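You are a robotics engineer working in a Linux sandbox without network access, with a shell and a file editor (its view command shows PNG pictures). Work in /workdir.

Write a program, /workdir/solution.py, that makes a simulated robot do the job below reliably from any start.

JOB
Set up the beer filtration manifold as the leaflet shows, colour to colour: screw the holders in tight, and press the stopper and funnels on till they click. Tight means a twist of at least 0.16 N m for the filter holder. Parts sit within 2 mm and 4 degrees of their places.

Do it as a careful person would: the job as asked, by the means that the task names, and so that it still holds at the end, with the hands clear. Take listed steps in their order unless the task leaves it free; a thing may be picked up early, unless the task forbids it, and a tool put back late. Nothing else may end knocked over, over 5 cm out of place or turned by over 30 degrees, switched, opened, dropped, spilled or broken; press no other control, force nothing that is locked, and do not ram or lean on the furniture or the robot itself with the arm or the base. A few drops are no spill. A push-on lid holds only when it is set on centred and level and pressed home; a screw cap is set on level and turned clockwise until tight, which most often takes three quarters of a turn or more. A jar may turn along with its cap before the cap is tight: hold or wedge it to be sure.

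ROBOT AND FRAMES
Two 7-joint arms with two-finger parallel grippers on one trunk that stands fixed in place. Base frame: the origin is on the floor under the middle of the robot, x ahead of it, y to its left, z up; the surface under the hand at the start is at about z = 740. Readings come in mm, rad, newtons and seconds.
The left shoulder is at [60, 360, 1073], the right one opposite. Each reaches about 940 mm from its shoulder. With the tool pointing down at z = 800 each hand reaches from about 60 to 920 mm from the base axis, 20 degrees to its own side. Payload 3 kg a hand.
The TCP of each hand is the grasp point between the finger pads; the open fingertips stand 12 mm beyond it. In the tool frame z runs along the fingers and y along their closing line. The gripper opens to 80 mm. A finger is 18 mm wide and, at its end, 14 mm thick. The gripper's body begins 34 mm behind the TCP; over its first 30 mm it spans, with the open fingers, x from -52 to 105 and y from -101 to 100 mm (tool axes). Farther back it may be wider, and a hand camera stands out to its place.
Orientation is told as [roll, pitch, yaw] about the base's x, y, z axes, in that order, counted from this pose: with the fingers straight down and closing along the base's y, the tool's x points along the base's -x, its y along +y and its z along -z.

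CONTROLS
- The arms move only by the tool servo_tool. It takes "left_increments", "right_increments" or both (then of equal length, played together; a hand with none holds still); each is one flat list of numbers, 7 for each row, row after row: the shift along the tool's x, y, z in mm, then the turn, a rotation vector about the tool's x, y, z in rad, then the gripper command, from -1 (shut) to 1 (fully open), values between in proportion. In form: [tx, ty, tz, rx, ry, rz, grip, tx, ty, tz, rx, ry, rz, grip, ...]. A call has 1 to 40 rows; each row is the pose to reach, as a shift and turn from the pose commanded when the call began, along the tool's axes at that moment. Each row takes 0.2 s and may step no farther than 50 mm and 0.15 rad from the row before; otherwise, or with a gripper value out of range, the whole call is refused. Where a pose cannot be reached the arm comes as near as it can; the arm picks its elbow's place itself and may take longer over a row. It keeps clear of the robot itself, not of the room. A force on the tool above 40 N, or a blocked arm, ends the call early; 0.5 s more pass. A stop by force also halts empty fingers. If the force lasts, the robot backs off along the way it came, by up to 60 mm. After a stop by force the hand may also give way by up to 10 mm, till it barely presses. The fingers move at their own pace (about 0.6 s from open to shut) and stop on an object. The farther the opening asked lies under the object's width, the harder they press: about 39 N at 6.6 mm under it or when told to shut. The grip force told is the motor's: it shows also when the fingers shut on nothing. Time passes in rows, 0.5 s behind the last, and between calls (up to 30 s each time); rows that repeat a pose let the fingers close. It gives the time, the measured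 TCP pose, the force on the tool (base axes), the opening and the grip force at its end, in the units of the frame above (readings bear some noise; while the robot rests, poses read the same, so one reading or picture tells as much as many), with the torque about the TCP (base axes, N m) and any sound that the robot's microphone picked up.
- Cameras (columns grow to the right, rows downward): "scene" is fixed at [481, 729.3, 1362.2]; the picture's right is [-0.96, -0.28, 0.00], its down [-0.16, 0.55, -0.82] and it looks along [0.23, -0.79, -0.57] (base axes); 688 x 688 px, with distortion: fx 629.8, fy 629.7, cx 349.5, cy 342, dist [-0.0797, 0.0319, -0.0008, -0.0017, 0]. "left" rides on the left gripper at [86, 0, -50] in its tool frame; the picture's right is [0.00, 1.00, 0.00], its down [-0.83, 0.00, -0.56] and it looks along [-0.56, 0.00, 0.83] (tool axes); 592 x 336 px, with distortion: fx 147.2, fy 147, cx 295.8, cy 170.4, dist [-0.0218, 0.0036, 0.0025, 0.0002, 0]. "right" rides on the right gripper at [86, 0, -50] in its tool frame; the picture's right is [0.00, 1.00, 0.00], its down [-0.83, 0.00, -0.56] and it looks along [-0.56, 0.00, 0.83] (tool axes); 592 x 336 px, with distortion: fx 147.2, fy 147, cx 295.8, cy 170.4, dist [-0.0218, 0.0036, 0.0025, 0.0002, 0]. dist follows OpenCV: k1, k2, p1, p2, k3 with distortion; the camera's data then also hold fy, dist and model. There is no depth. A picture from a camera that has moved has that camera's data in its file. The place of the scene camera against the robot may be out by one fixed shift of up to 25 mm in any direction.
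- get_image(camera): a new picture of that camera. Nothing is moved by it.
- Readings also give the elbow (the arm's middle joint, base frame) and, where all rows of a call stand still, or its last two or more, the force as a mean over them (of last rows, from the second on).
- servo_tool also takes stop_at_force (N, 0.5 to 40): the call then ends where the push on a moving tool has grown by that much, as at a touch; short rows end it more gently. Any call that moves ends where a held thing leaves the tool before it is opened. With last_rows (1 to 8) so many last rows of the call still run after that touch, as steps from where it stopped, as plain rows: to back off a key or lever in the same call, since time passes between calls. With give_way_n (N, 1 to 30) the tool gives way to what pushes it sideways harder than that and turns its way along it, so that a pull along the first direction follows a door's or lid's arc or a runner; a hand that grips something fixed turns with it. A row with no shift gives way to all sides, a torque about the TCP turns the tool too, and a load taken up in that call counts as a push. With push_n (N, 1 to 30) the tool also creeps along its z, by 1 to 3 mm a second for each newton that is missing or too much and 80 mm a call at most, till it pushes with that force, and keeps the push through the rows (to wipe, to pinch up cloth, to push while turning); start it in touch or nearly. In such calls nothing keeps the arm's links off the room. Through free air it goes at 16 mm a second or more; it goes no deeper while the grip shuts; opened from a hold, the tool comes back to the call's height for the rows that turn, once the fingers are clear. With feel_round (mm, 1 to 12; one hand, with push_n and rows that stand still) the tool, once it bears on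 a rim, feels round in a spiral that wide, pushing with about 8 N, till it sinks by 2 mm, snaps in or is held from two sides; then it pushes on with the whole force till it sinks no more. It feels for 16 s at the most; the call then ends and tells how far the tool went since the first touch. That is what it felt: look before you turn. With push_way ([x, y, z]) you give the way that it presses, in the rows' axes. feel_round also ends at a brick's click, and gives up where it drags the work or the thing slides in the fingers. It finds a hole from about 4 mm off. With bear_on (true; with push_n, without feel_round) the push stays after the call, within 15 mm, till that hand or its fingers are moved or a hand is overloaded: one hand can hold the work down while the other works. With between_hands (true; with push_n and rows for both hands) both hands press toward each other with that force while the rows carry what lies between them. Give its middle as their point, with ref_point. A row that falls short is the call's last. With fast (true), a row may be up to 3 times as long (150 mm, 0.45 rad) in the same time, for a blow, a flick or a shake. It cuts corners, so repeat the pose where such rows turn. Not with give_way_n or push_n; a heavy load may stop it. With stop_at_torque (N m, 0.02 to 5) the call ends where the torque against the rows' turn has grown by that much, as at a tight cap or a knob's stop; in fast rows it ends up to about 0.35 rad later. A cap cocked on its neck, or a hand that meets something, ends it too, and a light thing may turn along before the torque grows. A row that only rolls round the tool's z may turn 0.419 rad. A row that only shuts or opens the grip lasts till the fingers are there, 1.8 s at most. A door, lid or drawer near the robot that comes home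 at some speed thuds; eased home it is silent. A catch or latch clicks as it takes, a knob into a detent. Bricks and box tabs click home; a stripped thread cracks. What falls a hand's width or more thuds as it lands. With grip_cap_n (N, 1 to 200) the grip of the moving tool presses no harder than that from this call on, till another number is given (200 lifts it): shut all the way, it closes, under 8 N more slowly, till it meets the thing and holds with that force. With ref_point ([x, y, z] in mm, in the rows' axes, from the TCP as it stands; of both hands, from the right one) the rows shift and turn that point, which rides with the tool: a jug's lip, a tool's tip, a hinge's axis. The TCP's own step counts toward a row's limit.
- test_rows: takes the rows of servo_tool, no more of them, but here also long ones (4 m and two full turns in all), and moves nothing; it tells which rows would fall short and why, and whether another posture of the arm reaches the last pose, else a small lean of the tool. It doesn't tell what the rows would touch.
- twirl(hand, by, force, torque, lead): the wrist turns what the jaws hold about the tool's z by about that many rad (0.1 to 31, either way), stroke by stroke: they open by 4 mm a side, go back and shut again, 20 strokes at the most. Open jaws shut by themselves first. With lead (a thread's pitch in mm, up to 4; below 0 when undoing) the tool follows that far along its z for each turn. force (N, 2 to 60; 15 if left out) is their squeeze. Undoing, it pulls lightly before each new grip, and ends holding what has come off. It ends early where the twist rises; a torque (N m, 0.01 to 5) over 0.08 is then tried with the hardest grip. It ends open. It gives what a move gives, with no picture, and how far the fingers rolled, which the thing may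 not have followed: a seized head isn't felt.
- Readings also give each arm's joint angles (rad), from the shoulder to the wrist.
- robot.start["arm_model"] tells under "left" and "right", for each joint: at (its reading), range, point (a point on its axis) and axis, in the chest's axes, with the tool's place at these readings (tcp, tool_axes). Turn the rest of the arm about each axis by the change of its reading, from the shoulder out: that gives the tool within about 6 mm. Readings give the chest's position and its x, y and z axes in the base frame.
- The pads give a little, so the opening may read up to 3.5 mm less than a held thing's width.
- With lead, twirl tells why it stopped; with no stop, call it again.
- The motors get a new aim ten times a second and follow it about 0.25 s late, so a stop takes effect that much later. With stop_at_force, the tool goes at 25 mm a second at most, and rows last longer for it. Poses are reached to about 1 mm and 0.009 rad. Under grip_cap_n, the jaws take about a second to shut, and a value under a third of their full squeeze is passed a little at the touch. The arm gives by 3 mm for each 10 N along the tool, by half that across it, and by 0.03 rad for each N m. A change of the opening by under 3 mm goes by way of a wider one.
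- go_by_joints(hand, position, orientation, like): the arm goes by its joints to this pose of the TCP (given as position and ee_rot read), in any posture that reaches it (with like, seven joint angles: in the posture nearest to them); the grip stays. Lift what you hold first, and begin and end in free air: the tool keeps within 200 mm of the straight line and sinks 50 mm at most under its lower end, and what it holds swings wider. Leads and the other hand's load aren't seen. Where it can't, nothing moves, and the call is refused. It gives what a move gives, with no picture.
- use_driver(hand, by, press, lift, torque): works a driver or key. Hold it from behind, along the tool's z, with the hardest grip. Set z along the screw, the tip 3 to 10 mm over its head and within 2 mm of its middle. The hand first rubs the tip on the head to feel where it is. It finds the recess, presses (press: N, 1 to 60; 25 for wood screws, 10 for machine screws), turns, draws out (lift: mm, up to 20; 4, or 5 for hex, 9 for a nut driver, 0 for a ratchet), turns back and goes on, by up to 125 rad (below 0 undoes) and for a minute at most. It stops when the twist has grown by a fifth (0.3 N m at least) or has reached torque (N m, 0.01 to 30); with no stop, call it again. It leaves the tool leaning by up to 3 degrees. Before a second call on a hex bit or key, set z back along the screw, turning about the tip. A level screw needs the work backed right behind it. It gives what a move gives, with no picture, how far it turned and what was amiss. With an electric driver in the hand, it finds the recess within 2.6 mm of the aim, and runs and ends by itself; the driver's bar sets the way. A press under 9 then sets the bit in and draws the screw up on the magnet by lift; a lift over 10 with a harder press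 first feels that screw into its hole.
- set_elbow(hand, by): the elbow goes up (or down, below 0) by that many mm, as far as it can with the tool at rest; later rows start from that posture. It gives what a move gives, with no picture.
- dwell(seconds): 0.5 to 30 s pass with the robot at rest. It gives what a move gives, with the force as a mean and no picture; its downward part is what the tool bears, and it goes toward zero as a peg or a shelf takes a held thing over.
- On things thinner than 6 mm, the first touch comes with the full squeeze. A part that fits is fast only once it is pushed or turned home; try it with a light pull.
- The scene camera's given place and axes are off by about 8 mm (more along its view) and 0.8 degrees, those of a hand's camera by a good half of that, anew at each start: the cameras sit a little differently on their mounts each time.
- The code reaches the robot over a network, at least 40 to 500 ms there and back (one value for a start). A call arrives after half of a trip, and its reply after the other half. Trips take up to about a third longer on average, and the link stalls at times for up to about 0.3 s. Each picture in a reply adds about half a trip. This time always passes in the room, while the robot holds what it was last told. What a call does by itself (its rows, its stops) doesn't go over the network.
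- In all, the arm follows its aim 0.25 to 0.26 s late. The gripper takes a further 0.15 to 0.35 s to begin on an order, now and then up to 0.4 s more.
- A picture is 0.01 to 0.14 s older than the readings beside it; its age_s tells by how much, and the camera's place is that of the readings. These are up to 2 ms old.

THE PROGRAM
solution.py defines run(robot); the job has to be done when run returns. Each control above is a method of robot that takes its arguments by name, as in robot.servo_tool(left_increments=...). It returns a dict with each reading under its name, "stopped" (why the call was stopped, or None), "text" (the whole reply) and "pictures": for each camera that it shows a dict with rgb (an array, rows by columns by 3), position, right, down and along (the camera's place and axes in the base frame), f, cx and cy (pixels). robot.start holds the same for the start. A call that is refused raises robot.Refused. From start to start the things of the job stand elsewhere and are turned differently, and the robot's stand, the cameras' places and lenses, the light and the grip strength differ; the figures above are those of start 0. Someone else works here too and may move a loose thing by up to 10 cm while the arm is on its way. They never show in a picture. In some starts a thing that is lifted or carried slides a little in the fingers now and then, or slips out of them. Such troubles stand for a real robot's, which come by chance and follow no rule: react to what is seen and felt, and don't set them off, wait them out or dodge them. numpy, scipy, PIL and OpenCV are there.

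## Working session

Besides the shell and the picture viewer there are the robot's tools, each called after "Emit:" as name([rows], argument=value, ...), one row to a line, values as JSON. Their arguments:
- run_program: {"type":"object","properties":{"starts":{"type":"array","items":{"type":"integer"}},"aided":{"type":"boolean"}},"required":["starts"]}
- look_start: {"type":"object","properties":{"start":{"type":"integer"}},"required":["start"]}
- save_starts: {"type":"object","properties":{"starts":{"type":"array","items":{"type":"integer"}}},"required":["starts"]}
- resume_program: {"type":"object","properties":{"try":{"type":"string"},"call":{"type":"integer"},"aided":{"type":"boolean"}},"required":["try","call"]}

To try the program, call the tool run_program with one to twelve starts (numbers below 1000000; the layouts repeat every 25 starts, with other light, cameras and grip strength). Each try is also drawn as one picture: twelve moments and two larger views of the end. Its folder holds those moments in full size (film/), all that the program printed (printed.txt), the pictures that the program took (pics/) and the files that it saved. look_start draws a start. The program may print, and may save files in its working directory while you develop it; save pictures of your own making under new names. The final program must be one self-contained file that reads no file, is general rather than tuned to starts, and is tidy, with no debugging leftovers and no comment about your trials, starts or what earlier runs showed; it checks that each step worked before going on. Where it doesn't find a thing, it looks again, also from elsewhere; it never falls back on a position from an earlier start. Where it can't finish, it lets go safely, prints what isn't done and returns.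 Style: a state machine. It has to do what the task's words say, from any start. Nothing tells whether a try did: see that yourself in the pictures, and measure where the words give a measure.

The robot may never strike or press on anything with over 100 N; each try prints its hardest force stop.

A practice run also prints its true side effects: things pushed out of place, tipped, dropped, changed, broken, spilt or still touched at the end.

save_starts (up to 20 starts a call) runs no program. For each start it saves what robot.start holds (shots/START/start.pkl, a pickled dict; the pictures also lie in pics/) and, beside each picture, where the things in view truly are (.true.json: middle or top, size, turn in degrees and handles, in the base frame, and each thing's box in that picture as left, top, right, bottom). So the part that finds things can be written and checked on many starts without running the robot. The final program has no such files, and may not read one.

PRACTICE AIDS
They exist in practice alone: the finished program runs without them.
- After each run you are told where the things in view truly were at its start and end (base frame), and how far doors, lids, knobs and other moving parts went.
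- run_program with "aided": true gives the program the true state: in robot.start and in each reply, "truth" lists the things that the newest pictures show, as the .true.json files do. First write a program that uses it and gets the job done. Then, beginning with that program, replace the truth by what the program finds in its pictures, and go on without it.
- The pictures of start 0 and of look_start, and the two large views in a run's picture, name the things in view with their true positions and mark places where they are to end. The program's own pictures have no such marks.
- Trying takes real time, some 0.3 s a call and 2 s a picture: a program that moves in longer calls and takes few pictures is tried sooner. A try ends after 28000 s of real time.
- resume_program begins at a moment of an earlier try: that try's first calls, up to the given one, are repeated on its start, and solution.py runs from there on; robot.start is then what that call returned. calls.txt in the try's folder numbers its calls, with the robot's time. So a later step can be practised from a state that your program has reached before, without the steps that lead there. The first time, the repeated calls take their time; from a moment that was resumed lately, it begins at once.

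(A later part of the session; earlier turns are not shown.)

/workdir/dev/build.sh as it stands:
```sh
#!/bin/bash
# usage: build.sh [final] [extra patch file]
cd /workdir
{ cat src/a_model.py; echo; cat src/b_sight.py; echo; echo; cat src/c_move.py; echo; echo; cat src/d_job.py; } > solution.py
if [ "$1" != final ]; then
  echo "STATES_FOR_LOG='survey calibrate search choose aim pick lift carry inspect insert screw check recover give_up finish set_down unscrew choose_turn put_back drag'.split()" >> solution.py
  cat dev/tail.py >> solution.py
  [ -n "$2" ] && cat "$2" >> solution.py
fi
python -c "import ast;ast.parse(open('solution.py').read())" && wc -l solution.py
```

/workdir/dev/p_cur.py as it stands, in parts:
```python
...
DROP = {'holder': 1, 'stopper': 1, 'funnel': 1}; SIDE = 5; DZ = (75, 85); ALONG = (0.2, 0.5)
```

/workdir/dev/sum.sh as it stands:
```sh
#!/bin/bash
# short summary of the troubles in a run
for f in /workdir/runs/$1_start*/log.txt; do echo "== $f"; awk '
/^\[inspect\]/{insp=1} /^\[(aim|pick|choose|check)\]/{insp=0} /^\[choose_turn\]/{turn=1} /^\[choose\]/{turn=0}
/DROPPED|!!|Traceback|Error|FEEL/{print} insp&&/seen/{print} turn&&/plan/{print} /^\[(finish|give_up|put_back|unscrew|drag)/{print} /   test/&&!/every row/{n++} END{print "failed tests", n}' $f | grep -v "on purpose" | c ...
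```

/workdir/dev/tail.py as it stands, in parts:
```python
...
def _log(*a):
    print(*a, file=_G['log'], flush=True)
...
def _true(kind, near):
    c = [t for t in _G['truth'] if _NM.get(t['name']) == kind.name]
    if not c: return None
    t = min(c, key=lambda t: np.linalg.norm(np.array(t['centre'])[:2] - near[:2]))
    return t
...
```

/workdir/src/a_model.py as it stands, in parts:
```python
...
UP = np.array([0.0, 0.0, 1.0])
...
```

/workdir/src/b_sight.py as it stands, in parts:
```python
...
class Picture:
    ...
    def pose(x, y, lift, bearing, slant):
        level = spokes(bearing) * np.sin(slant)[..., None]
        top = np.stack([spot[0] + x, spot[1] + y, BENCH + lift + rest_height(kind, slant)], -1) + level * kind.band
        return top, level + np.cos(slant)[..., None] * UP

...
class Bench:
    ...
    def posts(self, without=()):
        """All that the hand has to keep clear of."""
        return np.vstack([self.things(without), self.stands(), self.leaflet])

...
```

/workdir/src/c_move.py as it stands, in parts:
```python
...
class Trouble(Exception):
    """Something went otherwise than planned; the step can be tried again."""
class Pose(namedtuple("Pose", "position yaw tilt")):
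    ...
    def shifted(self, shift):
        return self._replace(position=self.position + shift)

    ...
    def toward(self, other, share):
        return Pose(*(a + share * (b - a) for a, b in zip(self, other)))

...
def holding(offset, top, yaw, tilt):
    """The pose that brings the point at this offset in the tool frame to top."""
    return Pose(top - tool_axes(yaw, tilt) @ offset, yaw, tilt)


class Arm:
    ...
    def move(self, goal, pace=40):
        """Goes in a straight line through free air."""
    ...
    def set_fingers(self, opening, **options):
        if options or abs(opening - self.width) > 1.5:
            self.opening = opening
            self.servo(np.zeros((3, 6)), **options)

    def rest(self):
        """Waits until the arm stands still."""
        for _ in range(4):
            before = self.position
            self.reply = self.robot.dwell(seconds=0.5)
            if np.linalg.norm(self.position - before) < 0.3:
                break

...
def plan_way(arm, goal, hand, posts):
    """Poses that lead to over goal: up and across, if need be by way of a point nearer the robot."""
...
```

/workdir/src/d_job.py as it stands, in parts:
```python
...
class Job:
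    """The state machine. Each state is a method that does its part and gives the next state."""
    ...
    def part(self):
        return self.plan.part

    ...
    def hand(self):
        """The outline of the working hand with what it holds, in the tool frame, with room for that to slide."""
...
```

Emit:
run_program(starts=[1,9,10,11,12,15,16,21], aided=true)

```text
start 1: the program ran to its end; ended at 1023 s after 411 calls; force stops 0; side effects: none; picture: runs/025_start1/film.png
truly, at the start (base frame, mm): sintered disc middle [452.0, -185.0, 757.0], turned -88.0 degrees; gasket ring middle [382.0, -187.0, 755.0], turned -88.0 degrees; funnel lid middle [275.0, 22.0, 752.0], turned 62.0 degrees; sintered disc middle [455.0, -268.0, 757.0], turned -88.0 degrees; gasket ring middle [385.0, -271.0, 755.0], turned -88.0 degrees; funnel lid middle [293.0, -172.0, 752.0], turned 18.0 degrees; filter holder middle [471.0, 382.0, 769.0], turned -68.0 degrees; filter funnel middle [396.0, 147.0, 779.0], turned 144.0 degrees; filter holder middle [505.0, 298.0, 769.0], turned -68.0 degrees; filter funnel middle [378.0, 276.0, 779.0], turned -27.0 degrees; rubber stopper middle [411.0, -79.0, 755.0], turned -127.0 degrees; drying board middle [418.0, -228.0, 746.0], turned -88.0 degrees; socket block middle [488.0, 340.0, 752.0], turned -68.0 degrees; manifold leaflet middle [769.0, 154.0, 873.0], turned -84.0 degrees
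truly, at the end (base frame, mm): funnel lid middle [510.0, -55.0, 917.0], turned 71.0 degrees; filter holder middle [510.0, 135.0, 817.0], turned -68.0 degrees; filter funnel middle [510.0, 135.0, 872.0], turned 154.0 degrees; filter holder middle [510.0, -55.0, 817.0], turned -83.0 degrees; filter funnel middle [510.0, -55.0, 872.0], turned -36.0 degrees; rubber stopper middle [510.0, 40.0, 813.0], turned -128.0 degrees; hose plug middle [306.0, -658.0, 748.0], turned 0.0 degrees; hose plug middle [366.0, -698.0, 748.0], turned 0.0 degrees; socket block middle [487.0, 340.0, 752.0], turned -68.0 degrees; drying board middle [418.0, -228.0, 746.0], turned -88.0 degrees
lift: the disc didn't come up
The manifold is set up.

start 9: the program ran to its end; ended at 1045 s after 471 calls; force stops 0; side effects: none; picture: runs/025_start9/film.png
truly, at the start (base frame, mm): sintered disc middle [622.0, -308.0, 757.0], turned -71.0 degrees; gasket ring middle [556.0, -331.0, 755.0], turned -71.0 degrees; funnel lid middle [614.0, -37.0, 752.0], turned 17.0 degrees; sintered disc middle [650.0, -387.0, 757.0], turned -71.0 degrees; gasket ring middle [584.0, -410.0, 755.0], turned -71.0 degrees; funnel lid middle [412.0, -384.0, 752.0], turned -146.0 degrees; filter holder middle [608.0, 249.0, 769.0], turned -98.0 degrees; filter funnel middle [457.0, 319.0, 779.0], turned 35.0 degrees; filter holder middle [595.0, 160.0, 769.0], turned -98.0 degrees; filter funnel middle [509.0, 113.0, 780.0], turned 9.0 degrees; rubber stopper middle [386.0, -73.0, 755.0], turned -20.0 degrees; socket block middle [601.0, 205.0, 752.0], turned -98.0 degrees; drying board middle [603.0, -359.0, 746.0], turned -71.0 degrees; manifold leaflet middle [820.0, -33.0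, 873.0], turned -93.0 degrees
truly, at the end (base frame, mm): sintered disc middle [560.0, -155.0, 841.0], turned -62.0 degrees; funnel lid middle [560.0, -154.0, 917.0], turned 21.0 degrees; gasket ring middle [560.0, -156.0, 843.0], turned -61.0 degrees; filter holder middle [560.0, 35.0, 817.0], turned -101.0 degrees; filter funnel middle [560.0, 35.0, 872.0], turned 16.0 degrees; filter holder middle [560.0, -155.0, 817.0], turned -126.0 degrees; filter funnel middle [560.0, -155.0, 872.0], turned 0.0 degrees; rubber stopper middle [560.0, -60.0, 813.0], turned -19.0 degrees; peg board middle [415.0, 670.0, 749.0], turned -90.0 degrees; hose plug middle [356.0, -758.0, 748.0], turned 0.0 degrees; hose plug middle [416.0, -798.0, 748.0], turned 0.0 degrees; drying board middle [603.0, -359.0, 746.0], turned -71.0 degrees
carry: the right arm was stopped: stopped in row 10 (right hand): the held thing left the tool; the commanded pose is now the measured one
The manifold is set up.

start 10: the program ran to its end; ended at 1094 s after 454 calls; force stops 0; side effects: none; picture: runs/025_start10/film.png
truly, at the start (base frame, mm): sintered disc middle [716.0, -218.0, 757.0], turned -86.0 degrees; gasket ring middle [646.0, -224.0, 755.0], turned -86.0 degrees; funnel lid middle [525.0, -234.0, 752.0], turned 76.0 degrees; sintered disc middle [722.0, -302.0, 757.0], turned -86.0 degrees; gasket ring middle [653.0, -307.0, 755.0], turned -86.0 degrees; funnel lid middle [767.0, -120.0, 752.0], turned -158.0 degrees; filter holder middle [723.0, 384.0, 769.0], turned -123.0 degrees; filter funnel middle [522.0, 314.0, 779.0], turned -162.0 degrees; filter holder middle [674.0, 308.0, 769.0], turned -123.0 degrees; filter funnel middle [719.0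, 79.0, 779.0], turned -83.0 degrees; rubber stopper middle [791.0, -30.0, 755.0], turned -112.0 degrees; socket block middle [698.0, 346.0, 752.0], turned -123.0 degrees; drying board middle [684.0, -263.0, 746.0], turned -86.0 degrees
truly, at the end (base frame, mm): sintered disc middle [660.0, -55.0, 841.0], turned -86.0 degrees; gasket ring middle [659.0, -55.0, 843.0], turned -86.0 degrees; funnel lid middle [660.0, 136.0, 917.0], turned 85.0 degrees; funnel lid middle [660.0, -54.0, 917.0], turned -158.0 degrees; filter holder middle [660.0, 135.0, 817.0], turned -124.0 degrees; filter funnel middle [660.0, 135.0, 872.0], turned -172.0 degrees; filter holder middle [660.0, -55.0, 817.0], turned -132.0 degrees; filter funnel middle [660.0, -55.0, 872.0], turned -101.0 degrees; rubber stopper middle [660.0, 40.0, 813.0], turned -85.0 degrees; air filter middle [515.0, 645.0, 769.0], turned -90.0 degrees; hose plug middle [456.0, -658.0, 748.0], turned 0.0 degrees; air filter middle [515.0, 700.0, 769.0], turned -90.0 degrees; hose plug middle [516.0, -698.0, 748.0], turned 0.0 degrees; spacer sleeve middle [515.0, 745.0, 762.0], turned -90.0 degrees; stirrer motor middle [630.0, 670.0, 778.0], turned -90.0 degrees; peg board middle [515.0, 770.0, 749.0], turned -90.0 degrees
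pick: the lid has gone
The manifold is set up.

start 11: the program ran to its end; ended at 926 s after 392 calls; force stops 0; side effects: none; picture: runs/025_start11/film.png
truly, at the start (base frame, mm): sintered disc middle [740.0, -259.0, 757.0], turned -75.0 degrees; gasket ring middle [672.0, -277.0, 755.0], turned -75.0 degrees; funnel lid middle [613.0, -115.0, 752.0], turned 44.0 degrees; sintered disc middle [761.0, -340.0, 757.0], turned -75.0 degrees; gasket ring middle [693.0, -358.0, 755.0], turned -75.0 degrees; funnel lid middle [524.0, -411.0, 752.0], turned -148.0 degrees; filter holder middle [677.0, 317.0, 769.0], turned -60.0 degrees; filter funnel middle [740.0, -90.0, 779.0], turned 30.0 degrees; filter holder middle [721.0, 239.0, 769.0], turned -60.0 degrees; filter funnel middle [465.0, 339.0, 779.0], turned 83.0 degrees; rubber stopper middle [542.0, -301.0, 755.0], turned -97.0 degrees; socket block middle [699.0, 278.0, 752.0], turned -60.0 degrees; drying board middle [717.0, -308.0, 746.0], turned -75.0 degrees; air filter middle [515.0, 545.0, 769.0], turned -90.0 degrees; stirrer motor middle [630.0, 570.0, 778.0], turned -90.0 degrees
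truly, at the end (base frame, mm): gasket ring middle [659.0, -156.0, 843.0], turned -39.0 degrees; funnel lid middle [660.0, -155.0, 917.0], turned 71.0 degrees; funnel lid middle [660.0, 35.0, 917.0], turned -128.0 degrees; filter holder middle [660.0, 35.0, 817.0], turned -70.0 degrees; filter funnel middle [660.0, 35.0, 872.0], turned 39.0 degrees; filter holder middle [660.0, -155.0, 817.0], turned -62.0 degrees; filter funnel middle [660.0, -155.0, 872.0], turned 65.0 degrees; rubber stopper middle [660.0, -60.0, 813.0], turned -88.0 degrees; air filter middle [515.0, 545.0, 769.0], turned -90.0 degrees; air filter middle [515.0, 600.0, 769.0], turned -90.0 degrees; spacer sleeve middle [515.0, 645.0, 762.0], turned -90.0 degrees; peg board middle [515.0, 670.0, 749.0], turned -90.0 degrees; impeller middle [515.0, 705.0, 755.0], turned -90.0 degrees; stirrer motor middle [630.0, 570.0, 778.0], turned -90.0 degrees; hose plug middle [456.0, -758.0, 748.0], turned 0.0 degrees; port stopper middle [630.0, 670.0, 772.0], turned -90.0 degrees
The manifold is set up.

start 12: the program ran to its end; ended at 1049 s after 488 calls; force stops 0; side effects: none; picture: runs/025_start12/film.png
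truly, at the start (base frame, mm): sintered disc middle [609.0, -219.0, 757.0], turned -85.0 degrees; gasket ring middle [540.0, -224.0, 755.0], turned -85.0 degrees; funnel lid middle [372.0, -358.0, 752.0], turned 153.0 degrees; sintered disc middle [616.0, -302.0, 757.0], turned -85.0 degrees; gasket ring middle [547.0, -308.0, 755.0], turned -85.0 degrees; funnel lid middle [496.0, 83.0, 752.0], turned 126.0 degrees; filter holder middle [669.0, 403.0, 769.0], turned -98.0 degrees; filter funnel middle [561.0, 273.0, 779.0], turned 69.0 degrees; filter holder middle [657.0, 314.0, 769.0], turned -98.0 degrees; filter funnel middle [429.0, 254.0, 779.0], turned -90.0 degrees; rubber stopper middle [394.0, 38.0, 755.0], turned 114.0 degrees; drying board middle [578.0, -263.0, 746.0], turned -85.0 degrees; socket block middle [663.0, 358.0, 752.0], turned -98.0 degrees; manifold leaflet middle [809.0, -87.0, 873.0], turned -79.0 degrees
truly, at the end (base frame, mm): funnel lid middle [560.0, -54.0, 917.0], turned 108.0 degrees; filter holder middle [560.0, 135.0, 817.0], turned -96.0 degrees; filter funnel middle [560.0, 135.0, 872.0], turned 68.0 degrees; filter holder middle [560.0, -55.0, 817.0], turned -107.0 degrees; filter funnel middle [560.0, -55.0, 872.0], turned -99.0 degrees; rubber stopper middle [560.0, 40.0, 813.0], turned 114.0 degrees; hose plug middle [356.0, -658.0, 748.0], turned 0.0 degrees; hose plug middle [416.0, -698.0, 748.0], turned 0.0 degrees; sparger tube middle [635.0, 695.0, 829.0], turned -90.0 degrees; temperature probe middle [635.0, 745.0, 829.0], turned -90.0 degrees; probe rack middle [635.0, 770.0, 801.0], turned -90.0 degrees; socket block middle [663.0, 358.0, 752.0], turned -98.0 degrees; drying board middle [578.0, -263.0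, 746.0], turned -85.0 degrees
lift: the disc didn't come up
The manifold is set up.

start 15: the program ran to its end; ended at 953 s after 414 calls; force stops 0; side effects: none; picture: runs/025_start15/film.png
truly, at the start (base frame, mm): sintered disc middle [628.0, -222.0, 757.0], turned -109.0 degrees; gasket ring middle [562.0, -199.0, 755.0], turned -109.0 degrees; funnel lid middle [556.0, -65.0, 752.0], turned 167.0 degrees; sintered disc middle [601.0, -302.0, 757.0], turned -109.0 degrees; gasket ring middle [535.0, -279.0, 755.0], turned -109.0 degrees; funnel lid middle [523.0, 105.0, 752.0], turned 176.0 degrees; filter holder middle [748.0, 428.0, 769.0], turned -68.0 degrees; filter funnel middle [424.0, 126.0, 779.0], turned -19.0 degrees; filter holder middle [781.0, 344.0, 769.0], turned -68.0 degrees; filter funnel middle [747.0, 158.0, 779.0], turned -75.0 degrees; rubber stopper middle [783.0, -43.0, 755.0], turned -72.0 degrees; drying board middle [581.0, -251.0, 746.0], turned -109.0 degrees
truly, at the end (base frame, mm): funnel lid middle [660.0, -4.0, 917.0], turned 165.0 degrees; funnel lid middle [660.0, 186.0, 917.0], turned -175.0 degrees; filter holder middle [660.0, 185.0, 817.0], turned -74.0 degrees; filter funnel middle [660.0, 185.0, 872.0], turned -10.0 degrees; filter holder middle [660.0, -5.0, 817.0], turned -82.0 degrees; filter funnel middle [660.0, -5.0, 872.0], turned -111.0 degrees; rubber stopper middle [660.0, 90.0, 813.0], turned -72.0 degrees; hose plug middle [456.0, -608.0, 748.0], turned 0.0 degrees; air filter middle [515.0, 695.0, 769.0], turned -90.0 degrees; hose plug middle [516.0, -648.0, 748.0], turned 0.0 degrees; air filter middle [515.0, 750.0, 769.0], turned -90.0 degrees; spacer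 sleeve middle [515.0, 795.0, 762.0], turned -90.0 degrees; stirrer motor middle [630.0, 720.0, 778.0], turned -90.0 degrees; peg board middle [515.0, 820.0, 749.0], turned -90.0 degrees; impeller middle [515.0, 855.0, 755.0], turned -90.0 degrees; drying board middle [581.0, -251.0, 746.0], turned -109.0 degrees
The manifold is set up.

start 16: the program ran to its end; ended at 936 s after 417 calls; force stops 0; side effects: none; picture: runs/025_start16/film.png
truly, at the start (base frame, mm): sintered disc middle [643.0, -236.0, 757.0], turned -79.0 degrees; gasket ring middle [574.0, -250.0, 755.0], turned -79.0 degrees; funnel lid middle [386.0, 92.0, 752.0], turned 66.0 degrees; sintered disc middle [659.0, -319.0, 757.0], turned -79.0 degrees; gasket ring middle [590.0, -333.0, 755.0], turned -79.0 degrees; funnel lid middle [501.0, 105.0, 752.0], turned -137.0 degrees; filter holder middle [642.0, 332.0, 769.0], turned -77.0 degrees; filter funnel middle [360.0, 328.0, 779.0], turned 162.0 degrees; filter holder middle [661.0, 244.0, 769.0], turned -77.0 degrees; filter funnel middle [660.0, 62.0, 779.0], turned -169.0 degrees; rubber stopper middle [671.0, -55.0, 755.0], turned 102.0 degrees; drying board middle [617.0, -285.0, 746.0], turned -79.0 degrees; socket block middle [651.0, 288.0, 752.0], turned -77.0 degrees; manifold leaflet middle [840.0, 12.0, 873.0], turned -87.0 degrees
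truly, at the end (base frame, mm): funnel lid middle [559.0, 135.0, 917.0], turned 75.0 degrees; funnel lid middle [559.0, -55.0, 917.0], turned -137.0 degrees; filter holder middle [560.0, 135.0, 817.0], turned -80.0 degrees; filter funnel middle [560.0, 135.0, 872.0], turned 153.0 degrees; filter holder middle [560.0, -55.0, 817.0], turned -84.0 degrees; filter funnel middle [560.0, -55.0, 872.0], turned -179.0 degrees; rubber stopper middle [560.0, 40.0, 813.0], turned 83.0 degrees; air filter middle [415.0, 645.0, 769.0], turned -90.0 degrees; hose plug middle [356.0, -658.0, 748.0], turned 0.0 degrees; air filter middle [415.0, 700.0, 769.0], turned -90.0 degrees; stirrer motor middle [530.0, 670.0, 778.0], turned -90.0 degrees; hose plug middle [416.0, -698.0, 748.0], turned 0.0 degrees; sparger tube middle [635.0, 695.0, 829.0], turned -90.0 degrees; peg board middle [415.0, 770.0, 749.0], turned -90.0 degrees; port stopper middle [530.0, 770.0, 772.0], turned -90.0 degrees; probe rack middle [635.0, 770.0, 801.0], turned -90.0 degrees
The manifold is set up.

start 21: the program ran to its end; ended at 1009 s after 464 calls; force stops 0; side effects: none; picture: runs/025_start21/film.png
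truly, at the start (base frame, mm): sintered disc middle [730.0, -257.0, 757.0], turned -112.0 degrees; gasket ring middle [665.0, -231.0, 755.0], turned -112.0 degrees; funnel lid middle [719.0, -50.0, 752.0], turned 39.0 degrees; sintered disc middle [698.0, -335.0, 757.0], turned -112.0 degrees; gasket ring middle [633.0, -309.0, 755.0], turned -112.0 degrees; funnel lid middle [487.0, -86.0, 752.0], turned 155.0 degrees; filter holder middle [573.0, 300.0, 769.0], turned -118.0 degrees; filter funnel middle [720.0, 325.0, 779.0], turned 94.0 degrees; filter holder middle [531.0, 220.0, 769.0], turned -118.0 degrees; filter funnel middle [469.0, 26.0, 779.0], turned 125.0 degrees; rubber stopper middle [716.0, 98.0, 755.0], turned -52.0 degrees; socket block middle [552.0, 260.0, 752.0], turned -118.0 degrees; drying board middle [681.0, -283.0, 746.0], turned -112.0 degrees; air filter middle [465.0, 595.0, 769.0], turned -90.0 degrees
truly, at the end (base frame, mm): funnel lid middle [609.0, -105.0, 917.0], turned 43.0 degrees; funnel lid middle [609.0, 84.0, 917.0], turned 169.0 degrees; filter holder middle [610.0, 85.0, 817.0], turned -121.0 degrees; filter funnel middle [610.0, 85.0, 872.0], turned 85.0 degrees; filter holder middle [610.0, -105.0, 817.0], turned -119.0 degrees; filter funnel middle [610.0, -105.0, 872.0], turned 125.0 degrees; rubber stopper middle [610.0, -10.0, 813.0], turned -57.0 degrees; air filter middle [465.0, 595.0, 769.0], turned -90.0 degrees; air filter middle [465.0, 650.0, 769.0], turned -90.0 degrees; spacer sleeve middle [465.0, 695.0, 762.0], turned -90.0 degrees; stirrer motor middle [580.0, 620.0, 778.0], turned -90.0 degrees; hose plug middle [406.0, -708.0, 748.0], turned 0.0 degrees; peg board middle [465.0, 720.0, 749.0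], turned -90.0 degrees; impeller middle [465.0, 755.0, 755.0], turned -90.0 degrees; hose plug middle [466.0, -748.0, 748.0], turned 0.0 degrees; port stopper middle [580.0, 720.0, 772.0], turned -90.0 degrees
pick: the stopper has gone
carry: the right arm was stopped: stopped in row 16 (right hand): the held thing left the tool; the commanded pose is now the measured one
The manifold is set up.
```

```bash
cd /workdir; dev/sum.sh 025 170 | grep -v "^failed\|finish"; grep -h "SLID" runs/025_*/log.txt | cut -c1-80 | uniq | head -20; grep -h "pat " runs/025_*/log.txt | awk '{print $(NF>0?0:0)}' | sed -E 's/true-d.*//' | awk '{k=$(NF-1); v=$NF; if(!(k in mn)||v<mn[k])mn[k]=v; if(!(k in mx)||v>mx[k])mx[k]=v} END{for(k in mn)print k,mn[k],mx[k]}'
```

```text
== /workdir/runs/025_start1/log.txt
   !! Trouble the disc didn't come up
   seen disc 0.57 at [ 452.1 -185.6  759.7] [[0.0, -0.1, 1.0]] true-d [-0.1  0.6] top-d 0.3 tilt 0 [452.0, -185.0, 757.0] cd [ 0.1 -0.3 -1. ]
== /workdir/runs/025_start10/log.txt
   !! Trouble the lid has gone
== /workdir/runs/025_start11/log.txt
== /workdir/runs/025_start12/log.txt
   !! Trouble the disc didn't come up
   seen disc 0.58 at [ 609.5 -218.6  760. ] [[0.0, 0.0, 1.0]] true-d [-0.5 -0.4] top-d -0.0 tilt 0 [609.0, -219.0, 757.0] cd [ 0.5  0.4 -0.7]
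== /workdir/runs/025_start15/log.txt
== /workdir/runs/025_start16/log.txt
   FEEL ['the left tool went since the first touch: [-0.1, 0.0, 0.0]', 'stopped in row 2 (left hand): it sank and bears again, or is held from two sides; the commanded po
== /workdir/runs/025_start21/log.txt
   !! Trouble the stopper has gone
   !! Trouble the right arm was stopped: stopped in row 16 (right hand): the held thing left the tool; the commanded pose is now the measured one
   seen lid 0.93 at [484.6 -87.6 765.5] [[0.0, 0.0, 1.0]] true-d [-0.6 -0.4] top-d -0.5 tilt 0 [484.0, -88.0, 752.0] cd [0.6 0.4 1. ]
== /workdir/runs/025_start9/log.txt
   !! Trouble the right arm was stopped: stopped in row 10 (right hand): the held thing left the tool; the commanded pose is now the measured one
   seen disc 0.57 at [ 622.2 -307.7  760.1] [[-0.0, 0.0, 1.0]] true-d [-0.2 -0.3] top-d -0.1 tilt 0 [622.0, -308.0, 757.0] cd [ 0.2  0.3 -0.7]
   FEEL ['the left tool went since the first touch: [-1.3, 2.5, -10.9]', 'heard: snap', 'stopped in row 2 (left hand): it sank and bears again, or is held from two sides;
   SLID disc [-0.3 -0.1 11.6] tilt 0 tooltilt 0.00
   SLID disc [ 0.5  0.  -3.2] tilt 4 tooltilt 0.10
   SLID lid [ 0.1 -0.3  3.2] tilt 0 tooltilt -0.01
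   SLID disc [ 0.8 -0.  31.2] tilt 0 tooltilt -0.00
   SLID lid [0.1 0.  4.3] tilt 0 tooltilt -0.01
   SLID lid [0.8 0.1 3.9] tilt 0 tooltilt 0.01
   SLID lid [-0.5  0.3  3.9] tilt 0 tooltilt -0.00
   SLID lid [ 0.5 -0.3  4.5] tilt 0 tooltilt -0.00
   SLID lid [ 0.6 -0.3  4.5] tilt 0 tooltilt -0.00
   SLID blue holder [-0.5 -0.3  4.9] tilt 1 tooltilt -0.00
   SLID blue holder [-0.5 -0.4  4.4] tilt 1 tooltilt -0.00
   SLID blue holder [-0.5 -0.4  4.6] tilt 1 tooltilt -0.00
   SLID blue holder [-0.3  0.1  4.4] tilt 1 tooltilt -0.00
   SLID blue holder [-1.  -0.1  4.8] tilt 1 tooltilt -0.00
   SLID blue holder [ 0.2 -0.6  4.7] tilt 0 tooltilt 0.01
   SLID blue holder [-0.  -0.8  5.3] tilt 0 tooltilt 0.01
   SLID blue holder [-0.3 -0.3  5. ] tilt 1 tooltilt 0.00
   SLID blue holder [-0.5  0.   5.5] tilt 0 tooltilt 0.00
   SLID blue holder [-0.6 -0.1  5.5] tilt 0 tooltilt -0.01
   SLID blue holder [-0.6 -0.1  5.4] tilt 0 tooltilt -0.01
funnel 0.4 0.7
lid 0.5 0.8
gasket 0.4 0.7
stopper 0.2 0.6
holder 0.4 0.7
disc 0.1 0.6
```

```bash
cd /workdir; grep -B7 -A3 "FEEL" runs/025_start16/log.txt | cut -c1-230;  grep -B5 -A1 "FEEL" runs/025_start9/log.txt | cut -c1-230
```

```text
      #87 t159 servo l n1 {'stop_at_force': 4} p[560.  135.8 865.2] r[0.0, 0.007, -0.162] F[ 0.1  0.4 -0.8] w45.0   
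   SLID blue holder [-0.  -0.8  5.3] tilt 0 tooltilt 0.01
      #88 t160 servo l n1  p[559.6 135.4 864.9] r[-0.007, 0.0, -0.152] F[ 0.1 -1.5 -1.7] w45.0   
   SLID blue holder [-0.3 -0.3  5. ] tilt 1 tooltilt 0.00
      #89 t166 servo l n39 {'stop_at_force': 6} p[559.4 135.1 847.4] r[-0.007, 0.002, -0.154] F[-0.5  0.2 -2.5] w45.0 stopped in row 26 (left hand): FORCE  [-0.2, 0.4, 0.6, 2.2, -0.4, 0.6, 0.6]
   SLID blue holder [-0.5  0.   5.5] tilt 0 tooltilt 0.00
      #90 t171 servo l n2 {'push_n': 6, 'feel_round': 4, 'push_way': [-0.001999998666666933, 0.006999928833592392, 0.999973500149708]} p[559.3 135.2 847.4] r[-0.007, -0.007, -0.161] F[ 1.5 -0.4 -3.7] w45.0 stopped in row 2 (left h
   FEEL ['the left tool went since the first touch: [-0.1, 0.0, 0.0]', 'stopped in row 2 (left hand): it sank and bears again, or is held from two sides; the commanded pose is now the measured one']
   SLID blue holder [-0.6 -0.1  5.5] tilt 0 tooltilt -0.01
      #91 t173 servo l n3  p[559.3 135.2 847.3] r[-0.007, -0.007, -0.161] F[-0.7  0.1 -0.4] w59.8   
   SLID blue holder [-0.6 -0.1  5.4] tilt 0 tooltilt -0.01
   SLID red funnel [-0.5 -1.1 -3. ] tilt 3 tooltilt 0.00
      #394 t877 servo l n1  p[ 560.  -155.   920.9] r[0.002, -0.005, -0.466] F[-0.8 -0.6 -0.3] w53.7   
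   SLID red funnel [-0.6 -0.9 -3.2] tilt 3 tooltilt -0.01
      #395 t884 servo l n36 {'stop_at_force': 22} p[ 561.7 -157.7  914.7] r[0.007, -0.012, -0.466] F[0.1 0.  0.1] w53.4 stopped in row 30 (left hand): FORCE  [0.6, 0.7, 0.2, 1.5, -0.2, 1.0, 0.4]
      #396 t887 servo l n2 {'push_n': 22, 'feel_round': 4, 'push_way': [0.011999712002073594, -0.0069994388436373026, 0.9999035027280091]} p[ 560.8 -155.5  903.7] r[0.014, -0.022, -0.464] F[-0.6  1.3  1.7] w53.4 stopped in row 2 (
   FEEL ['the left tool went since the first touch: [-1.3, 2.5, -10.9]', 'heard: snap', 'stopped in row 2 (left hand): it sank and bears again, or is held from two sides; the commanded pose is now the measured one']
      #397 t888 servo l n3  p[ 560.7 -155.5  903.7] r[0.014, -0.022, -0.464] F[-0.2  0.1 -1.2] w67.3   
```

```bash
cd /workdir/dev; cat > p_drop.py <<'E'
# dev patch: drop parts on purpose after the lift, with a random side step
_rng = np.random.default_rng(int(time.time() * 1000) % 100000)
_lift0 = Job.lift; _dropped = []
def _lift(self):
    nxt = _lift0(self)
    key = (self.steps[0][0].name, self.steps[0][1])
    if self.port and self.part.kind.name in DROP and _dropped.count(key) < DROP[self.part.kind.name]:
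        _dropped.append(key); a = self.arm; along = max(0, _rng.uniform(*ALONG))
        if along:
            _, yaw, tilt = self.plan.place
            way = plan_way(a, holding(self.grip, self.plan.goal + (self.part.kind.entry + 14) * UP, yaw, tilt), self.hand(), self.bench.posts())
            a.move(way[0], 15); a.move(way[0].toward(way[1], along), 15)
        else:
            a.move(a.pose.shifted(np.r_[_rng.uniform(-1, 1, 2) * SIDE, _rng.uniform(*DZ)]), 15)
        a.set_fingers(self.part.kind.width + 8); a.set_fingers(0); a.reply['stopped'] = 'drop'; a.rest(); a.reply['stopped'] = 'drop'
        t = _true(self.part.kind, a.position)
        _log('   DROPPED', self.part, '%.2f' % along, a.position, t and (t['centre'], t['tilt'])); raise Trouble('dropped on purpose')
    return nxt
_lift.__name__ = 'lift'; Job.lift = _lift
E
cp p_drop.py p_cur.py; echo "DROP = {'disc': 1, 'gasket': 1, 'lid': 1}; SIDE = 10; DZ = (30, 80); ALONG = (-0.5, 1.0)" >> p_cur.py; ./build.sh dev dev/p_cur.py
```

```text
1506 solution.py
```

Emit:
run_program(starts=[13,23,24,2], aided=true)

```text
start 13: the program ran to its end; ended at 752 s after 323 calls; force stops 0; side effects: none; picture: runs/026_start13/film.png
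truly, at the start (base frame, mm): sintered disc middle [590.0, -310.0, 757.0], turned -109.0 degrees; gasket ring middle [523.0, -288.0, 755.0], turned -109.0 degrees; funnel lid middle [738.0, -88.0, 752.0], turned -124.0 degrees; sintered disc middle [563.0, -390.0, 757.0], turned -109.0 degrees; gasket ring middle [497.0, -367.0, 755.0], turned -109.0 degrees; funnel lid middle [574.0, -557.0, 752.0], turned 27.0 degrees; filter holder middle [640.0, 248.0, 769.0], turned -104.0 degrees; filter funnel middle [724.0, 48.0, 780.0], turned 76.0 degrees; filter holder middle [618.0, 160.0, 769.0], turned -104.0 degrees; filter funnel middle [610.0, -57.0, 779.0], turned -62.0 degrees; rubber stopper middle [604.0, -162.0, 755.0], turned -50.0 degrees; drying board middle [543.0, -339.0, 746.0], turned -109.0 degrees; socket block middle [629.0, 204.0, 752.0], turned -104.0 degrees; air filter middle [515.0, 495.0, 769.0], turned -90.0 degrees; stirrer motor middle [630.0, 520.0, 778.0], turned -90.0 degrees; manifold leaflet middle [943.0, -149.0, 873.0], turned -87.0 degrees
truly, at the end (base frame, mm): sintered disc middle [616.0, -273.0, 748.0], turned -106.0 degrees; gasket ring middle [523.0, -288.0, 755.0], turned -109.0 degrees; funnel lid middle [738.0, -88.0, 752.0], turned -124.0 degrees; sintered disc middle [660.0, -15.0, 841.0], turned -84.0 degrees; gasket ring middle [497.0, -367.0, 755.0], turned -109.0 degrees; funnel lid middle [574.0, -557.0, 752.0], turned 27.0 degrees; filter holder middle [660.0, -15.0, 817.0], turned -96.0 degrees; filter funnel middle [724.0, 48.0, 780.0], turned 76.0 degrees; filter holder middle [660.0, -205.0, 817.0], turned -105.0 degrees; filter funnel middle [610.0, -57.0, 779.0], turned -62.0 degrees; rubber stopper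 middle [660.0, -110.0, 813.0], turned -59.0 degrees; stirrer motor middle [630.0, 520.0, 778.0], turned -90.0 degrees; drying board middle [543.0, -339.0, 746.0], turned -109.0 degrees; stirrer shaft middle [630.0, 730.0, 811.0], turned -90.0 degrees; fitting block middle [630.0, 675.0, 756.0], turned -90.0 degrees; hose plug middle [456.0, -808.0, 748.0], turned 0.0 degrees
lift: the disc didn't come up
lift: dropped on purpose
lift: dropped on purpose
there is no way to bring the disc to the red port
Not done: disc at the red port, gasket at the blue port, gasket at the red port, funnel at the blue port, funnel at the red port, lid at the blue port, lid at the red port

start 23: the program ran to its end; ended at 895 s after 335 calls; force stops 0; side effects: none; picture: runs/026_start23/film.png
truly, at the start (base frame, mm): sintered disc middle [557.0, -301.0, 757.0], turned -63.0 degrees; gasket ring middle [494.0, -333.0, 755.0], turned -63.0 degrees; funnel lid middle [335.0, -56.0, 752.0], turned -126.0 degrees; sintered disc middle [595.0, -376.0, 757.0], turned -63.0 degrees; gasket ring middle [532.0, -407.0, 755.0], turned -63.0 degrees; funnel lid middle [366.0, -241.0, 752.0], turned -11.0 degrees; filter holder middle [686.0, 225.0, 769.0], turned -116.0 degrees; filter funnel middle [391.0, 48.0, 779.0], turned 155.0 degrees; filter holder middle [647.0, 144.0, 769.0], turned -116.0 degrees; filter funnel middle [359.0, 217.0, 779.0], turned 0.0 degrees; rubber stopper middle [519.0, 325.0, 755.0], turned -135.0 degrees; socket block middle [666.0, 185.0, 752.0], turned -116.0 degrees; drying board middle [544.0, -354.0, 746.0], turned -63.0 degrees; manifold leaflet middle [809.0, -141.0, 873.0], turned -78.0 degrees; sparger tube middle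 [635.0, 595.0, 829.0], turned -90.0 degrees; stirrer motor middle [530.0, 570.0, 778.0], turned -90.0 degrees
truly, at the end (base frame, mm): sintered disc middle [560.0, 35.0, 841.0], turned -72.0 degrees; gasket ring middle [494.0, -333.0, 755.0], turned -63.0 degrees; funnel lid middle [335.0, -56.0, 752.0], turned -126.0 degrees; sintered disc middle [578.0, -254.0, 748.0], turned -52.0 degrees; gasket ring middle [532.0, -407.0, 755.0], turned -63.0 degrees; funnel lid middle [366.0, -241.0, 752.0], turned -11.0 degrees; filter holder middle [560.0, 35.0, 817.0], turned -122.0 degrees; filter funnel middle [391.0, 48.0, 779.0], turned 155.0 degrees; filter holder middle [560.0, -155.0, 817.0], turned -128.0 degrees; filter funnel middle [359.0, 217.0, 779.0], turned 0.0 degrees; rubber stopper middle [560.0, -60.0, 813.0], turned -153.0 degrees; air filter middle [415.0, 545.0, 769.0], turned -90.0 degrees; air filter middle [415.0, 600.0, 769.0], turned -90.0 degrees; spacer sleeve middle [415.0, 645.0, 762.0], turned -90.0 degrees; stirrer motor middle [530.0, 570.0, 778.0], turned -90.0 degrees; peg board middle [415.0, 670.0, 749.0], turned -90.0 degrees
lift: dropped on purpose
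lift: the disc didn't come up
pick: the disc doesn't stand as it seemed to
lift: dropped on purpose
there is no way to bring the disc to the red port
Not done: disc at the red port, gasket at the blue port, gasket at the red port, funnel at the blue port, funnel at the red port, lid at the blue port, lid at the red port

start 24: the program ran to its end; ended at 1677 s after 743 calls; force stops 12, the hardest at 40 N; side effects: none; picture: runs/026_start24/film.png
truly, at the start (base frame, mm): sintered disc middle [540.0, -329.0, 757.0], turned -97.0 degrees; gasket ring middle [471.0, -320.0, 755.0], turned -97.0 degrees; funnel lid middle [749.0, -356.0, 752.0], turned -175.0 degrees; sintered disc middle [529.0, -413.0, 757.0], turned -97.0 degrees; gasket ring middle [460.0, -404.0, 755.0], turned -97.0 degrees; funnel lid middle [360.0, -293.0, 752.0], turned -80.0 degrees; filter holder middle [668.0, 204.0, 769.0], turned -86.0 degrees; filter funnel middle [366.0, 114.0, 779.0], turned -162.0 degrees; filter holder middle [673.0, 114.0, 769.0], turned -86.0 degrees; filter funnel middle [393.0, 0.0, 779.0], turned -104.0 degrees; rubber stopper middle [633.0, -104.0, 755.0], turned 87.0 degrees; drying board middle [500.0, -367.0, 746.0], turned -97.0 degrees; socket block middle [671.0, 159.0, 752.0], turned -86.0 degrees; manifold leaflet middle [866.0, -26.0, 873.0], turned -91.0 degrees
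truly, at the end (base frame, mm): funnel lid middle [560.0, -16.0, 917.0], turned -157.0 degrees; funnel lid middle [421.0, -214.0, 752.0], turned -19.0 degrees; filter holder middle [560.0, -15.0, 817.0], turned -88.0 degrees; filter funnel middle [560.0, -15.0, 872.0], turned -161.0 degrees; filter holder middle [560.0, -205.0, 817.0], turned -97.0 degrees; filter funnel middle [560.0, -205.0, 872.0], turned -122.0 degrees; rubber stopper middle [560.0, -110.0, 813.0], turned 149.0 degrees; stirrer motor middle [530.0, 520.0, 778.0], turned -90.0 degrees; sparger tube middle [635.0, 545.0, 829.0], turned -90.0 degrees; drying board middle [500.0, -367.0, 746.0], turned -97.0 degrees; probe rack middle [635.0, 620.0, 801.0], turned -90.0 degrees; hose plug middle [356.0, -808.0, 748.0], turned 0.0 degrees; hose plug middle [416.0, -848.0, 748.0], turned 0.0 degrees
the commanded pose is now the measured one
lift: dropped on purpose
lift: dropped on purpose
lift: dropped on purpose
search: the right arm was stopped: stopped in row 1 (right hand): the force on the tool passed its limit at 40 N (the readings are from after the stop); the commanded pose is now the measured one
search: the right arm was stopped: stopped in row 1 (right hand): the force on the tool passed its limit at 40 N (the readings are from after the stop); the commanded pose is now the measured one
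search: the right arm was stopped: stopped in row 1 (right hand): the force on the tool passed its limit at 40 N (the readings are from after the stop); the commanded pose is now the measured one
search: the right arm was stopped: stopped in row 1 (right hand): the force on the tool passed its limit at 40 N (the readings are from after the stop); the commanded pose is now the measured one
search: the right arm was stopped: stopped in row 1 (right hand): the force on the tool passed its limit at 40 N (the readings are from after the stop); the commanded pose is now the measured one
search: the right arm was stopped: stopped in row 1 (right hand): the force on the tool passed its limit at 40 N (the readings are from after the stop); the commanded pose is now the measured one
search: the right arm was stopped: stopped in row 1 (right hand): the force on the tool passed its limit at 40 N (the readings are from after the stop); the commanded pose is now the measured one
search: the right arm was stopped: stopped in row 1 (right hand): the force on the tool passed its limit at 40 N (the readings are from after the stop); the commanded pose is now the measured one
search: the right arm was stopped: stopped in row 1 (right hand): the force on the tool passed its limit at 40 N (the readings are from after the stop); the commanded pose is now the measured one
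search: the right arm was stopped: stopped in row 1 (right hand): the force on the tool passed its limit at 40 N (the readings are from after the stop); the commanded pose is now the measured one
search: the right arm was stopped: stopped in row 1 (right hand): the force on the tool passed its limit at 40 N (the readings are from after the stop); the commanded pose is now the measured one
search: the right arm was stopped: stopped in row 1 (right hand): the force on the tool passed its limit at 40 N (the readings are from after the stop); the commanded pose is now the measured one
Not done: lid at the red port

start 2: the program ran to its end; ended at 809 s after 316 calls; force stops 0; side effects: filt frit1 on the floor; picture: runs/026_start2/film.png
truly, at the start (base frame, mm): sintered disc middle [830.0, -245.0, 757.0], turned -121.0 degrees; gasket ring middle [770.0, -209.0, 755.0], turned -121.0 degrees; funnel lid middle [600.0, 114.0, 752.0], turned -101.0 degrees; sintered disc middle [786.0, -317.0, 757.0], turned -121.0 degrees; gasket ring middle [726.0, -280.0, 755.0], turned -121.0 degrees; funnel lid middle [514.0, -241.0, 752.0], turned -65.0 degrees; filter holder middle [673.0, 408.0, 769.0], turned -69.0 degrees; filter funnel middle [496.0, 3.0, 779.0], turned 57.0 degrees; filter holder middle [705.0, 324.0, 769.0], turned -69.0 degrees; filter funnel middle [752.0, -3.0, 779.0], turned -54.0 degrees; rubber stopper middle [444.0, 81.0, 755.0], turned 97.0 degrees; socket block middle [689.0, 366.0, 752.0], turned -69.0 degrees; drying board middle [778.0, -263.0, 746.0], turned -121.0 degrees; air filter middle [515.0, 645.0, 769.0], turned -90.0 degrees; stirrer motor middle [630.0, 670.0, 778.0], turned -90.0 degrees; sparger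 tube middle [735.0, 695.0, 829.0], turned -90.0 degrees
truly, at the end (base frame, mm): sintered disc middle [660.0, 135.0, 841.0], turned -103.0 degrees; gasket ring middle [770.0, -209.0, 755.0], turned -121.0 degrees; funnel lid middle [600.0, 114.0, 752.0], turned -101.0 degrees; gasket ring middle [726.0, -280.0, 755.0], turned -121.0 degrees; funnel lid middle [514.0, -241.0, 752.0], turned -65.0 degrees; filter holder middle [660.0, 135.0, 817.0], turned -67.0 degrees; filter funnel middle [496.0, 3.0, 779.0], turned 57.0 degrees; filter holder middle [660.0, -55.0, 817.0], turned -80.0 degrees; filter funnel middle [774.0, -50.0, 779.0], turned -54.0 degrees; rubber stopper middle [660.0, 40.0, 813.0], turned 96.0 degrees; hose plug middle [456.0, -658.0, 748.0], turned 0.0 degrees; air filter middle [515.0, 645.0, 769.0], turned -90.0 degrees; air filter middle [515.0, 700.0, 769.0], turned -90.0 degrees; hose plug middle [516.0, -698.0, 748.0], turned 0.0 degrees; stirrer motor middle [630.0, 670.0, 778.0], turned -90.0 degrees; peg board middle [515.0, 770.0, 749.0], turned -90.0 degrees
lift: dropped on purpose
pick: the fingers missed the disc
lift: dropped on purpose
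there is no way to bring the disc to the red port
Not done: disc at the red port, gasket at the blue port, gasket at the red port, funnel at the blue port, funnel at the red port, lid at the blue port, lid at the red port
```

```bash
cd /workdir; dev/sum.sh 026 170 | grep -v "^failed\|finish" | uniq; grep -B14 -m1 "passed its limit" runs/026_start24/log.txt | cut -c1-200; grep -B4 "didn't come up" runs/026_start13/log.txt  runs/026_start23/log.txt | cut -c18-200
```

```text
== /workdir/runs/026_start13/log.txt
   FEEL ['the left tool went since the first touch: [0.0, 0.0, 0.0]', 'stopped in row 2 (left hand): it sank and bears again, or is held from two sides; the commanded pos
   !! Trouble the disc didn't come up
   seen disc 0.59 at [ 563.  -389.7  760.1] [[0.0, 0.0, 1.0]] true-d [ 0.  -0.3] top-d -0.1 tilt 0 [563.0, -390.0, 757.0] cd [-0.   0.3 -0.6]
   DROPPED disc 0.00 [ 553.7 -391.8  844.7] ([554.0, -392.0, 757.0], 0)
   seen disc 0.58 at [ 553.9 -391.7  760.3] [[0.0, 0.0, 1.0]] true-d [ 0.1 -0.3] top-d -0.3 tilt 0 [554.0, -392.0, 757.0] cd [-0.1  0.3 -0.5]
   DROPPED disc 0.38 [ 616.8 -270.   885.3] ([616.0, -273.0, 748.0], 16)
   seen disc 0.58 at [ 616.  -271.3  751.2] [[0.05, 0.26, 0.96]] true-d [ 0.  -1.7] top-d 5.8 tilt 16 [616.0, -273.0, 748.0] cd [-0.2  0.7 -0.4]
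   !! Stuck there is no way to bring the disc to the red port
[give_up] t739 #321  red right
== /workdir/runs/026_start2/log.txt
   DROPPED disc 0.14 [ 768.4 -254.1  884.2] ([769.0, -254.0, 750.0], 0)
   seen disc 0.49 at [ 829.9 -245.3  760.5] [[0.0, 0.0, 1.0]] true-d [0.1 0.3] top-d -0.5 tilt 0 [830.0, -245.0, 757.0] cd [-0.1 -0.3 -0.3]
   !! Trouble the fingers missed the disc
   seen disc 0.54 at [ 769.1 -253.4  753.4] [[0.0, 0.0, 1.0]] true-d [-0.1 -0.6] top-d -0.4 tilt 0 [769.0, -254.0, 750.0] cd [ 0.1  0.6 -0.4]
   DROPPED disc 0.83 [678.2 -88.6 885.9] ([660.0, 135.0, 841.0], 0)
   seen disc 0.33 at [633.2 -90.  747.4] [[0.0, -0.26, 0.97]] true-d [ 26.8 225. ] top-d 97.6 tilt 0 [660.0, 135.0, 841.0] cd [ -26.8 -224.   -97.2]
   !! Stuck there is no way to bring the disc to the red port
[give_up] t796 #315  red right
== /workdir/runs/026_start23/log.txt
   DROPPED disc 0.00 [ 602.5 -375.5  873.3] ([603.0, -375.0, 757.0], 0)
   seen disc 0.56 at [ 557.3 -301.   759.9] [[0.0, -0.0, 1.0]] true-d [-0.3  0. ] top-d 0.1 tilt 0 [557.0, -301.0, 757.0] cd [ 0.3 -0.  -0.9]
   !! Trouble the disc didn't come up
   seen disc 0.58 at [ 556.9 -300.6  759.8] [[0.0, 0.0, 1.0]] true-d [ 0.1 -0.4] top-d 0.2 tilt 0 [557.0, -301.0, 757.0] cd [-0.1  0.4 -0.9]
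   !! Trouble the disc doesn't stand as it seemed to
   seen disc 0.53 at [ 602.7 -376.   759.8] [[0.0, -0.0, 1.0]] true-d [-0.7  0. ] top-d 0.2 tilt 0 [602.0, -376.0, 757.0] cd [ 0.7 -0.  -1. ]
   DROPPED disc 0.55 [ 578.2 -255.1  885.8] ([578.0, -254.0, 748.0], 17)
   seen disc 0.63 at [ 580.1 -253.6  750.6] [[0.26, 0.1, 0.96]] true-d [-2.1 -0.4] top-d 7.4 tilt 17 [578.0, -254.0, 748.0] cd [ 1.2  0.  -1. ]
   !! Stuck there is no way to bring the disc to the red port
[give_up] t880 #333  red right
== /workdir/runs/026_start24/log.txt
   !! Trouble the fingers missed the stopper
   !! Trouble the stopper can't be made out
   seen stopper 0.03 at [621.6 -95.5 791.7] [[0.29, -0.42, 0.86]] true-d [  7.4 -92.5] top-d -21.7 tilt 0 [629.0, -188.0, 755.0] cd [-11.8  98.8  23.8]
   seen stopper 0.69 at [ 629.1 -188.   770. ] [[0.0, 0.0, 1.0]] true-d [-0.1  0. ] top-d -0.0 tilt 0 [629.0, -188.0, 755.0] cd [ 0.1 -0.   0. ]
   !! Trouble the right arm was stopped: stopped in row 7 (right hand): the held thing left the tool; the commanded pose is now the measured one
   seen stopper 0.78 at [ 628.3 -188.1  769.6] [[0.0, 0.0, 1.0]] true-d [-0.3  0.1] top-d 0.4 tilt 0 [628.0, -188.0, 755.0] cd [ 0.3 -0.1 -0.4]
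   DROPPED disc 0.18 [ 535.1 -341.   885.1] ([540.0, -330.0, 757.0], 0)
   seen disc 0.56 at [ 527.7 -379.   753.2] [[0.0, 0.0, 1.0]] true-d [-0.7 -0. ] top-d -0.2 tilt 180 [527.0, -379.0, 750.0] cd [ 0.7  0.  -0.6]
   DROPPED disc 0.00 [ 528.8 -383.9  834.3] ([529.0, -384.0, 750.0], 180)
   seen disc 0.52 at [ 529.2 -384.   753.7] [[0.05, 0.1, 0.99]] true-d [-0.2 -0. ] top-d -0.7 tilt 180 [529.0, -384.0, 750.0] cd [ 0.  -0.3 -0.1]
   seen gasket 0.91 at [ 469.  -320.8  758.7] [[0.0, 0.0, 1.0]] true-d [ 0.  -0.2] top-d -0.7 tilt 0 [469.0, -321.0, 755.0] cd [-0.   0.2  1.2]
   DROPPED gasket 0.37 [ 495.  -331.7  886.1] ([495.0, -332.0, 755.0], 0)
   seen gasket 0.90 at [ 495.  -332.   758.6] [[0.0, 0.0, 1.0]] true-d [0. 0.] top-d -0.6 tilt 0 [495.0, -332.0, 755.0] cd [-0.  -0.   1.1]
   DROPPED lid 0.00 [ 757.8 -356.7  848.4] ([758.0, -358.0, 752.0], 0)
   seen lid 0.93 at [ 758.4 -358.   765.5] [[0.0, 0.0, 1.0]] true-d [-0.4  0. ] top-d -0.5 tilt 0 [758.0, -358.0, 752.0] cd [ 0.4 -0.   1. ]
   DROPPED lid 0.77 [ 512.9 -227.5  965.8] ([421.0, -214.0, 752.0], 0)
   !! Trouble the right arm was stopped: stopped in row 1 (right hand): the force on the tool passed its limit at 40 N (the readings are from after the stop); the command
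[give_up] t1672 #741 lid red right
      #663 t1546 servo r n16  p[ 359.9 -292.3  965. ] r[-0.002, 0.002, 0.153] F[ 0.  -0.8 -0.4] w13.0   [-0.7, -1.0, 1.0, 2.9, 0.9, 1.1, -0.6]
      #664 t1550 servo r n16  p[ 513.  -227.4  965.8] r[0.007, -0.002, 0.16] F[-1.  -0.1 -0.7] w13.0   [-1.2, -0.7, 1.4, 2.4, 0.8, 1.0, -0.5]
      #665 t1551 servo r n3  p[ 512.9 -227.5  965.8] r[0.007, -0.002, 0.16] F[ 0.1  0.  -0.1] w21.8  ['heard: thud'] 
   SLID lid [ 89.4  26.6 200.2] tilt 0 tooltilt -0.00
      #666 t1553 servo r n3  p[ 512.9 -227.5  965.8] r[0.007, -0.002, 0.16] F[ 0.   0.4 -0.9] w0.1   
   SLID lid [ 89.4  26.6 200.2] tilt 0 tooltilt -0.00
   DROPPED lid 0.77 [ 512.9 -227.5  965.8] ([421.0, -214.0, 752.0], 0)
[recover] t1554 #667 lid red right
      #669 t1557 servo r n3  p[ 512.9 -227.5  965.8] r[0.007, -0.002, 0.16] F[ 0.6  0.2 -0.3] w8.0   
      #670 t1559 servo r n6  p[ 512.8 -226.5  984.1] r[-0.002, -0.003, 0.16] F[-0.1 -0.9 -0.3] w8.0   
[choose] t1559 #670 lid red right
[search] t1559 #670 lid red right
      #671 t1562 servo r n3  p[ 512.7 -226.1  985.3] r[0.0, -0.003, 0.16] F[ 0.8  0.8 -0.2] w80.0   
      #672 t1565 servo r n12  p[ 534.8 -188.1  945.6] r[-0.003, 0.003, 1.084] F[-0.4 -0.2 -0.2] w80.0   [-1.4, -0.5, 1.7, 2.3, 0.6, 0.9, -1.2]
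      #673 t1566 servo r n1  p[ 534.9 -187.3  922.8] r[-0.009, -0.001, 1.08] F[-3.8 -1.5  3.8] w79.5 stopped in row 1 (right hand): the force on the tool passed its limit at 40 N (the readings are fro
log.txt-   seen disc 0.48 at [ 563.3 -389.3  760.5]  true-d [-0.3  0.3] top-d 0.5 tilt 0 [563.0, -389.0, 757.0] cd [ 0.3 -0.3 -0.2]
log.txt-[lift] t494 #188 disc blue right
log.txt-      #189 t497 servo r n8 {'stop_at_force': 10} p[ 561.8 -388.9  796.3] r[-0.002, 0.003, -0.002] F[-0.2 -0.9 -0.1] w15.7 stopped in row 8 (right hand): the held thing left th
log.txt-   SLID disc [-0.8 -1.  29.3] tilt 0 tooltilt 0.00
log.txt:   !! Trouble the disc didn't come up

log.txt-   seen disc 0.65 at [ 603.3 -375.4  760.5]  true-d [-0.3 -0.6] top-d 0.5 tilt 0 [603.0, -376.0, 757.0] cd [ 0.3  0.6 -0.2]
log.txt-[lift] t622 #219 disc blue right
log.txt-      #220 t624 servo r n8 {'stop_at_force': 10} p[ 602.6 -376.3  797.8] r[0.002, 0.002, -0.005] F[-0.6 -0.4 -0.3] w13.8 stopped in row 8 (right hand): the held thing left the
log.txt-   SLID disc [ 1.2  0.2 31.5] tilt 0 tooltilt 0.00
log.txt:   !! Trouble the disc didn't come up
```

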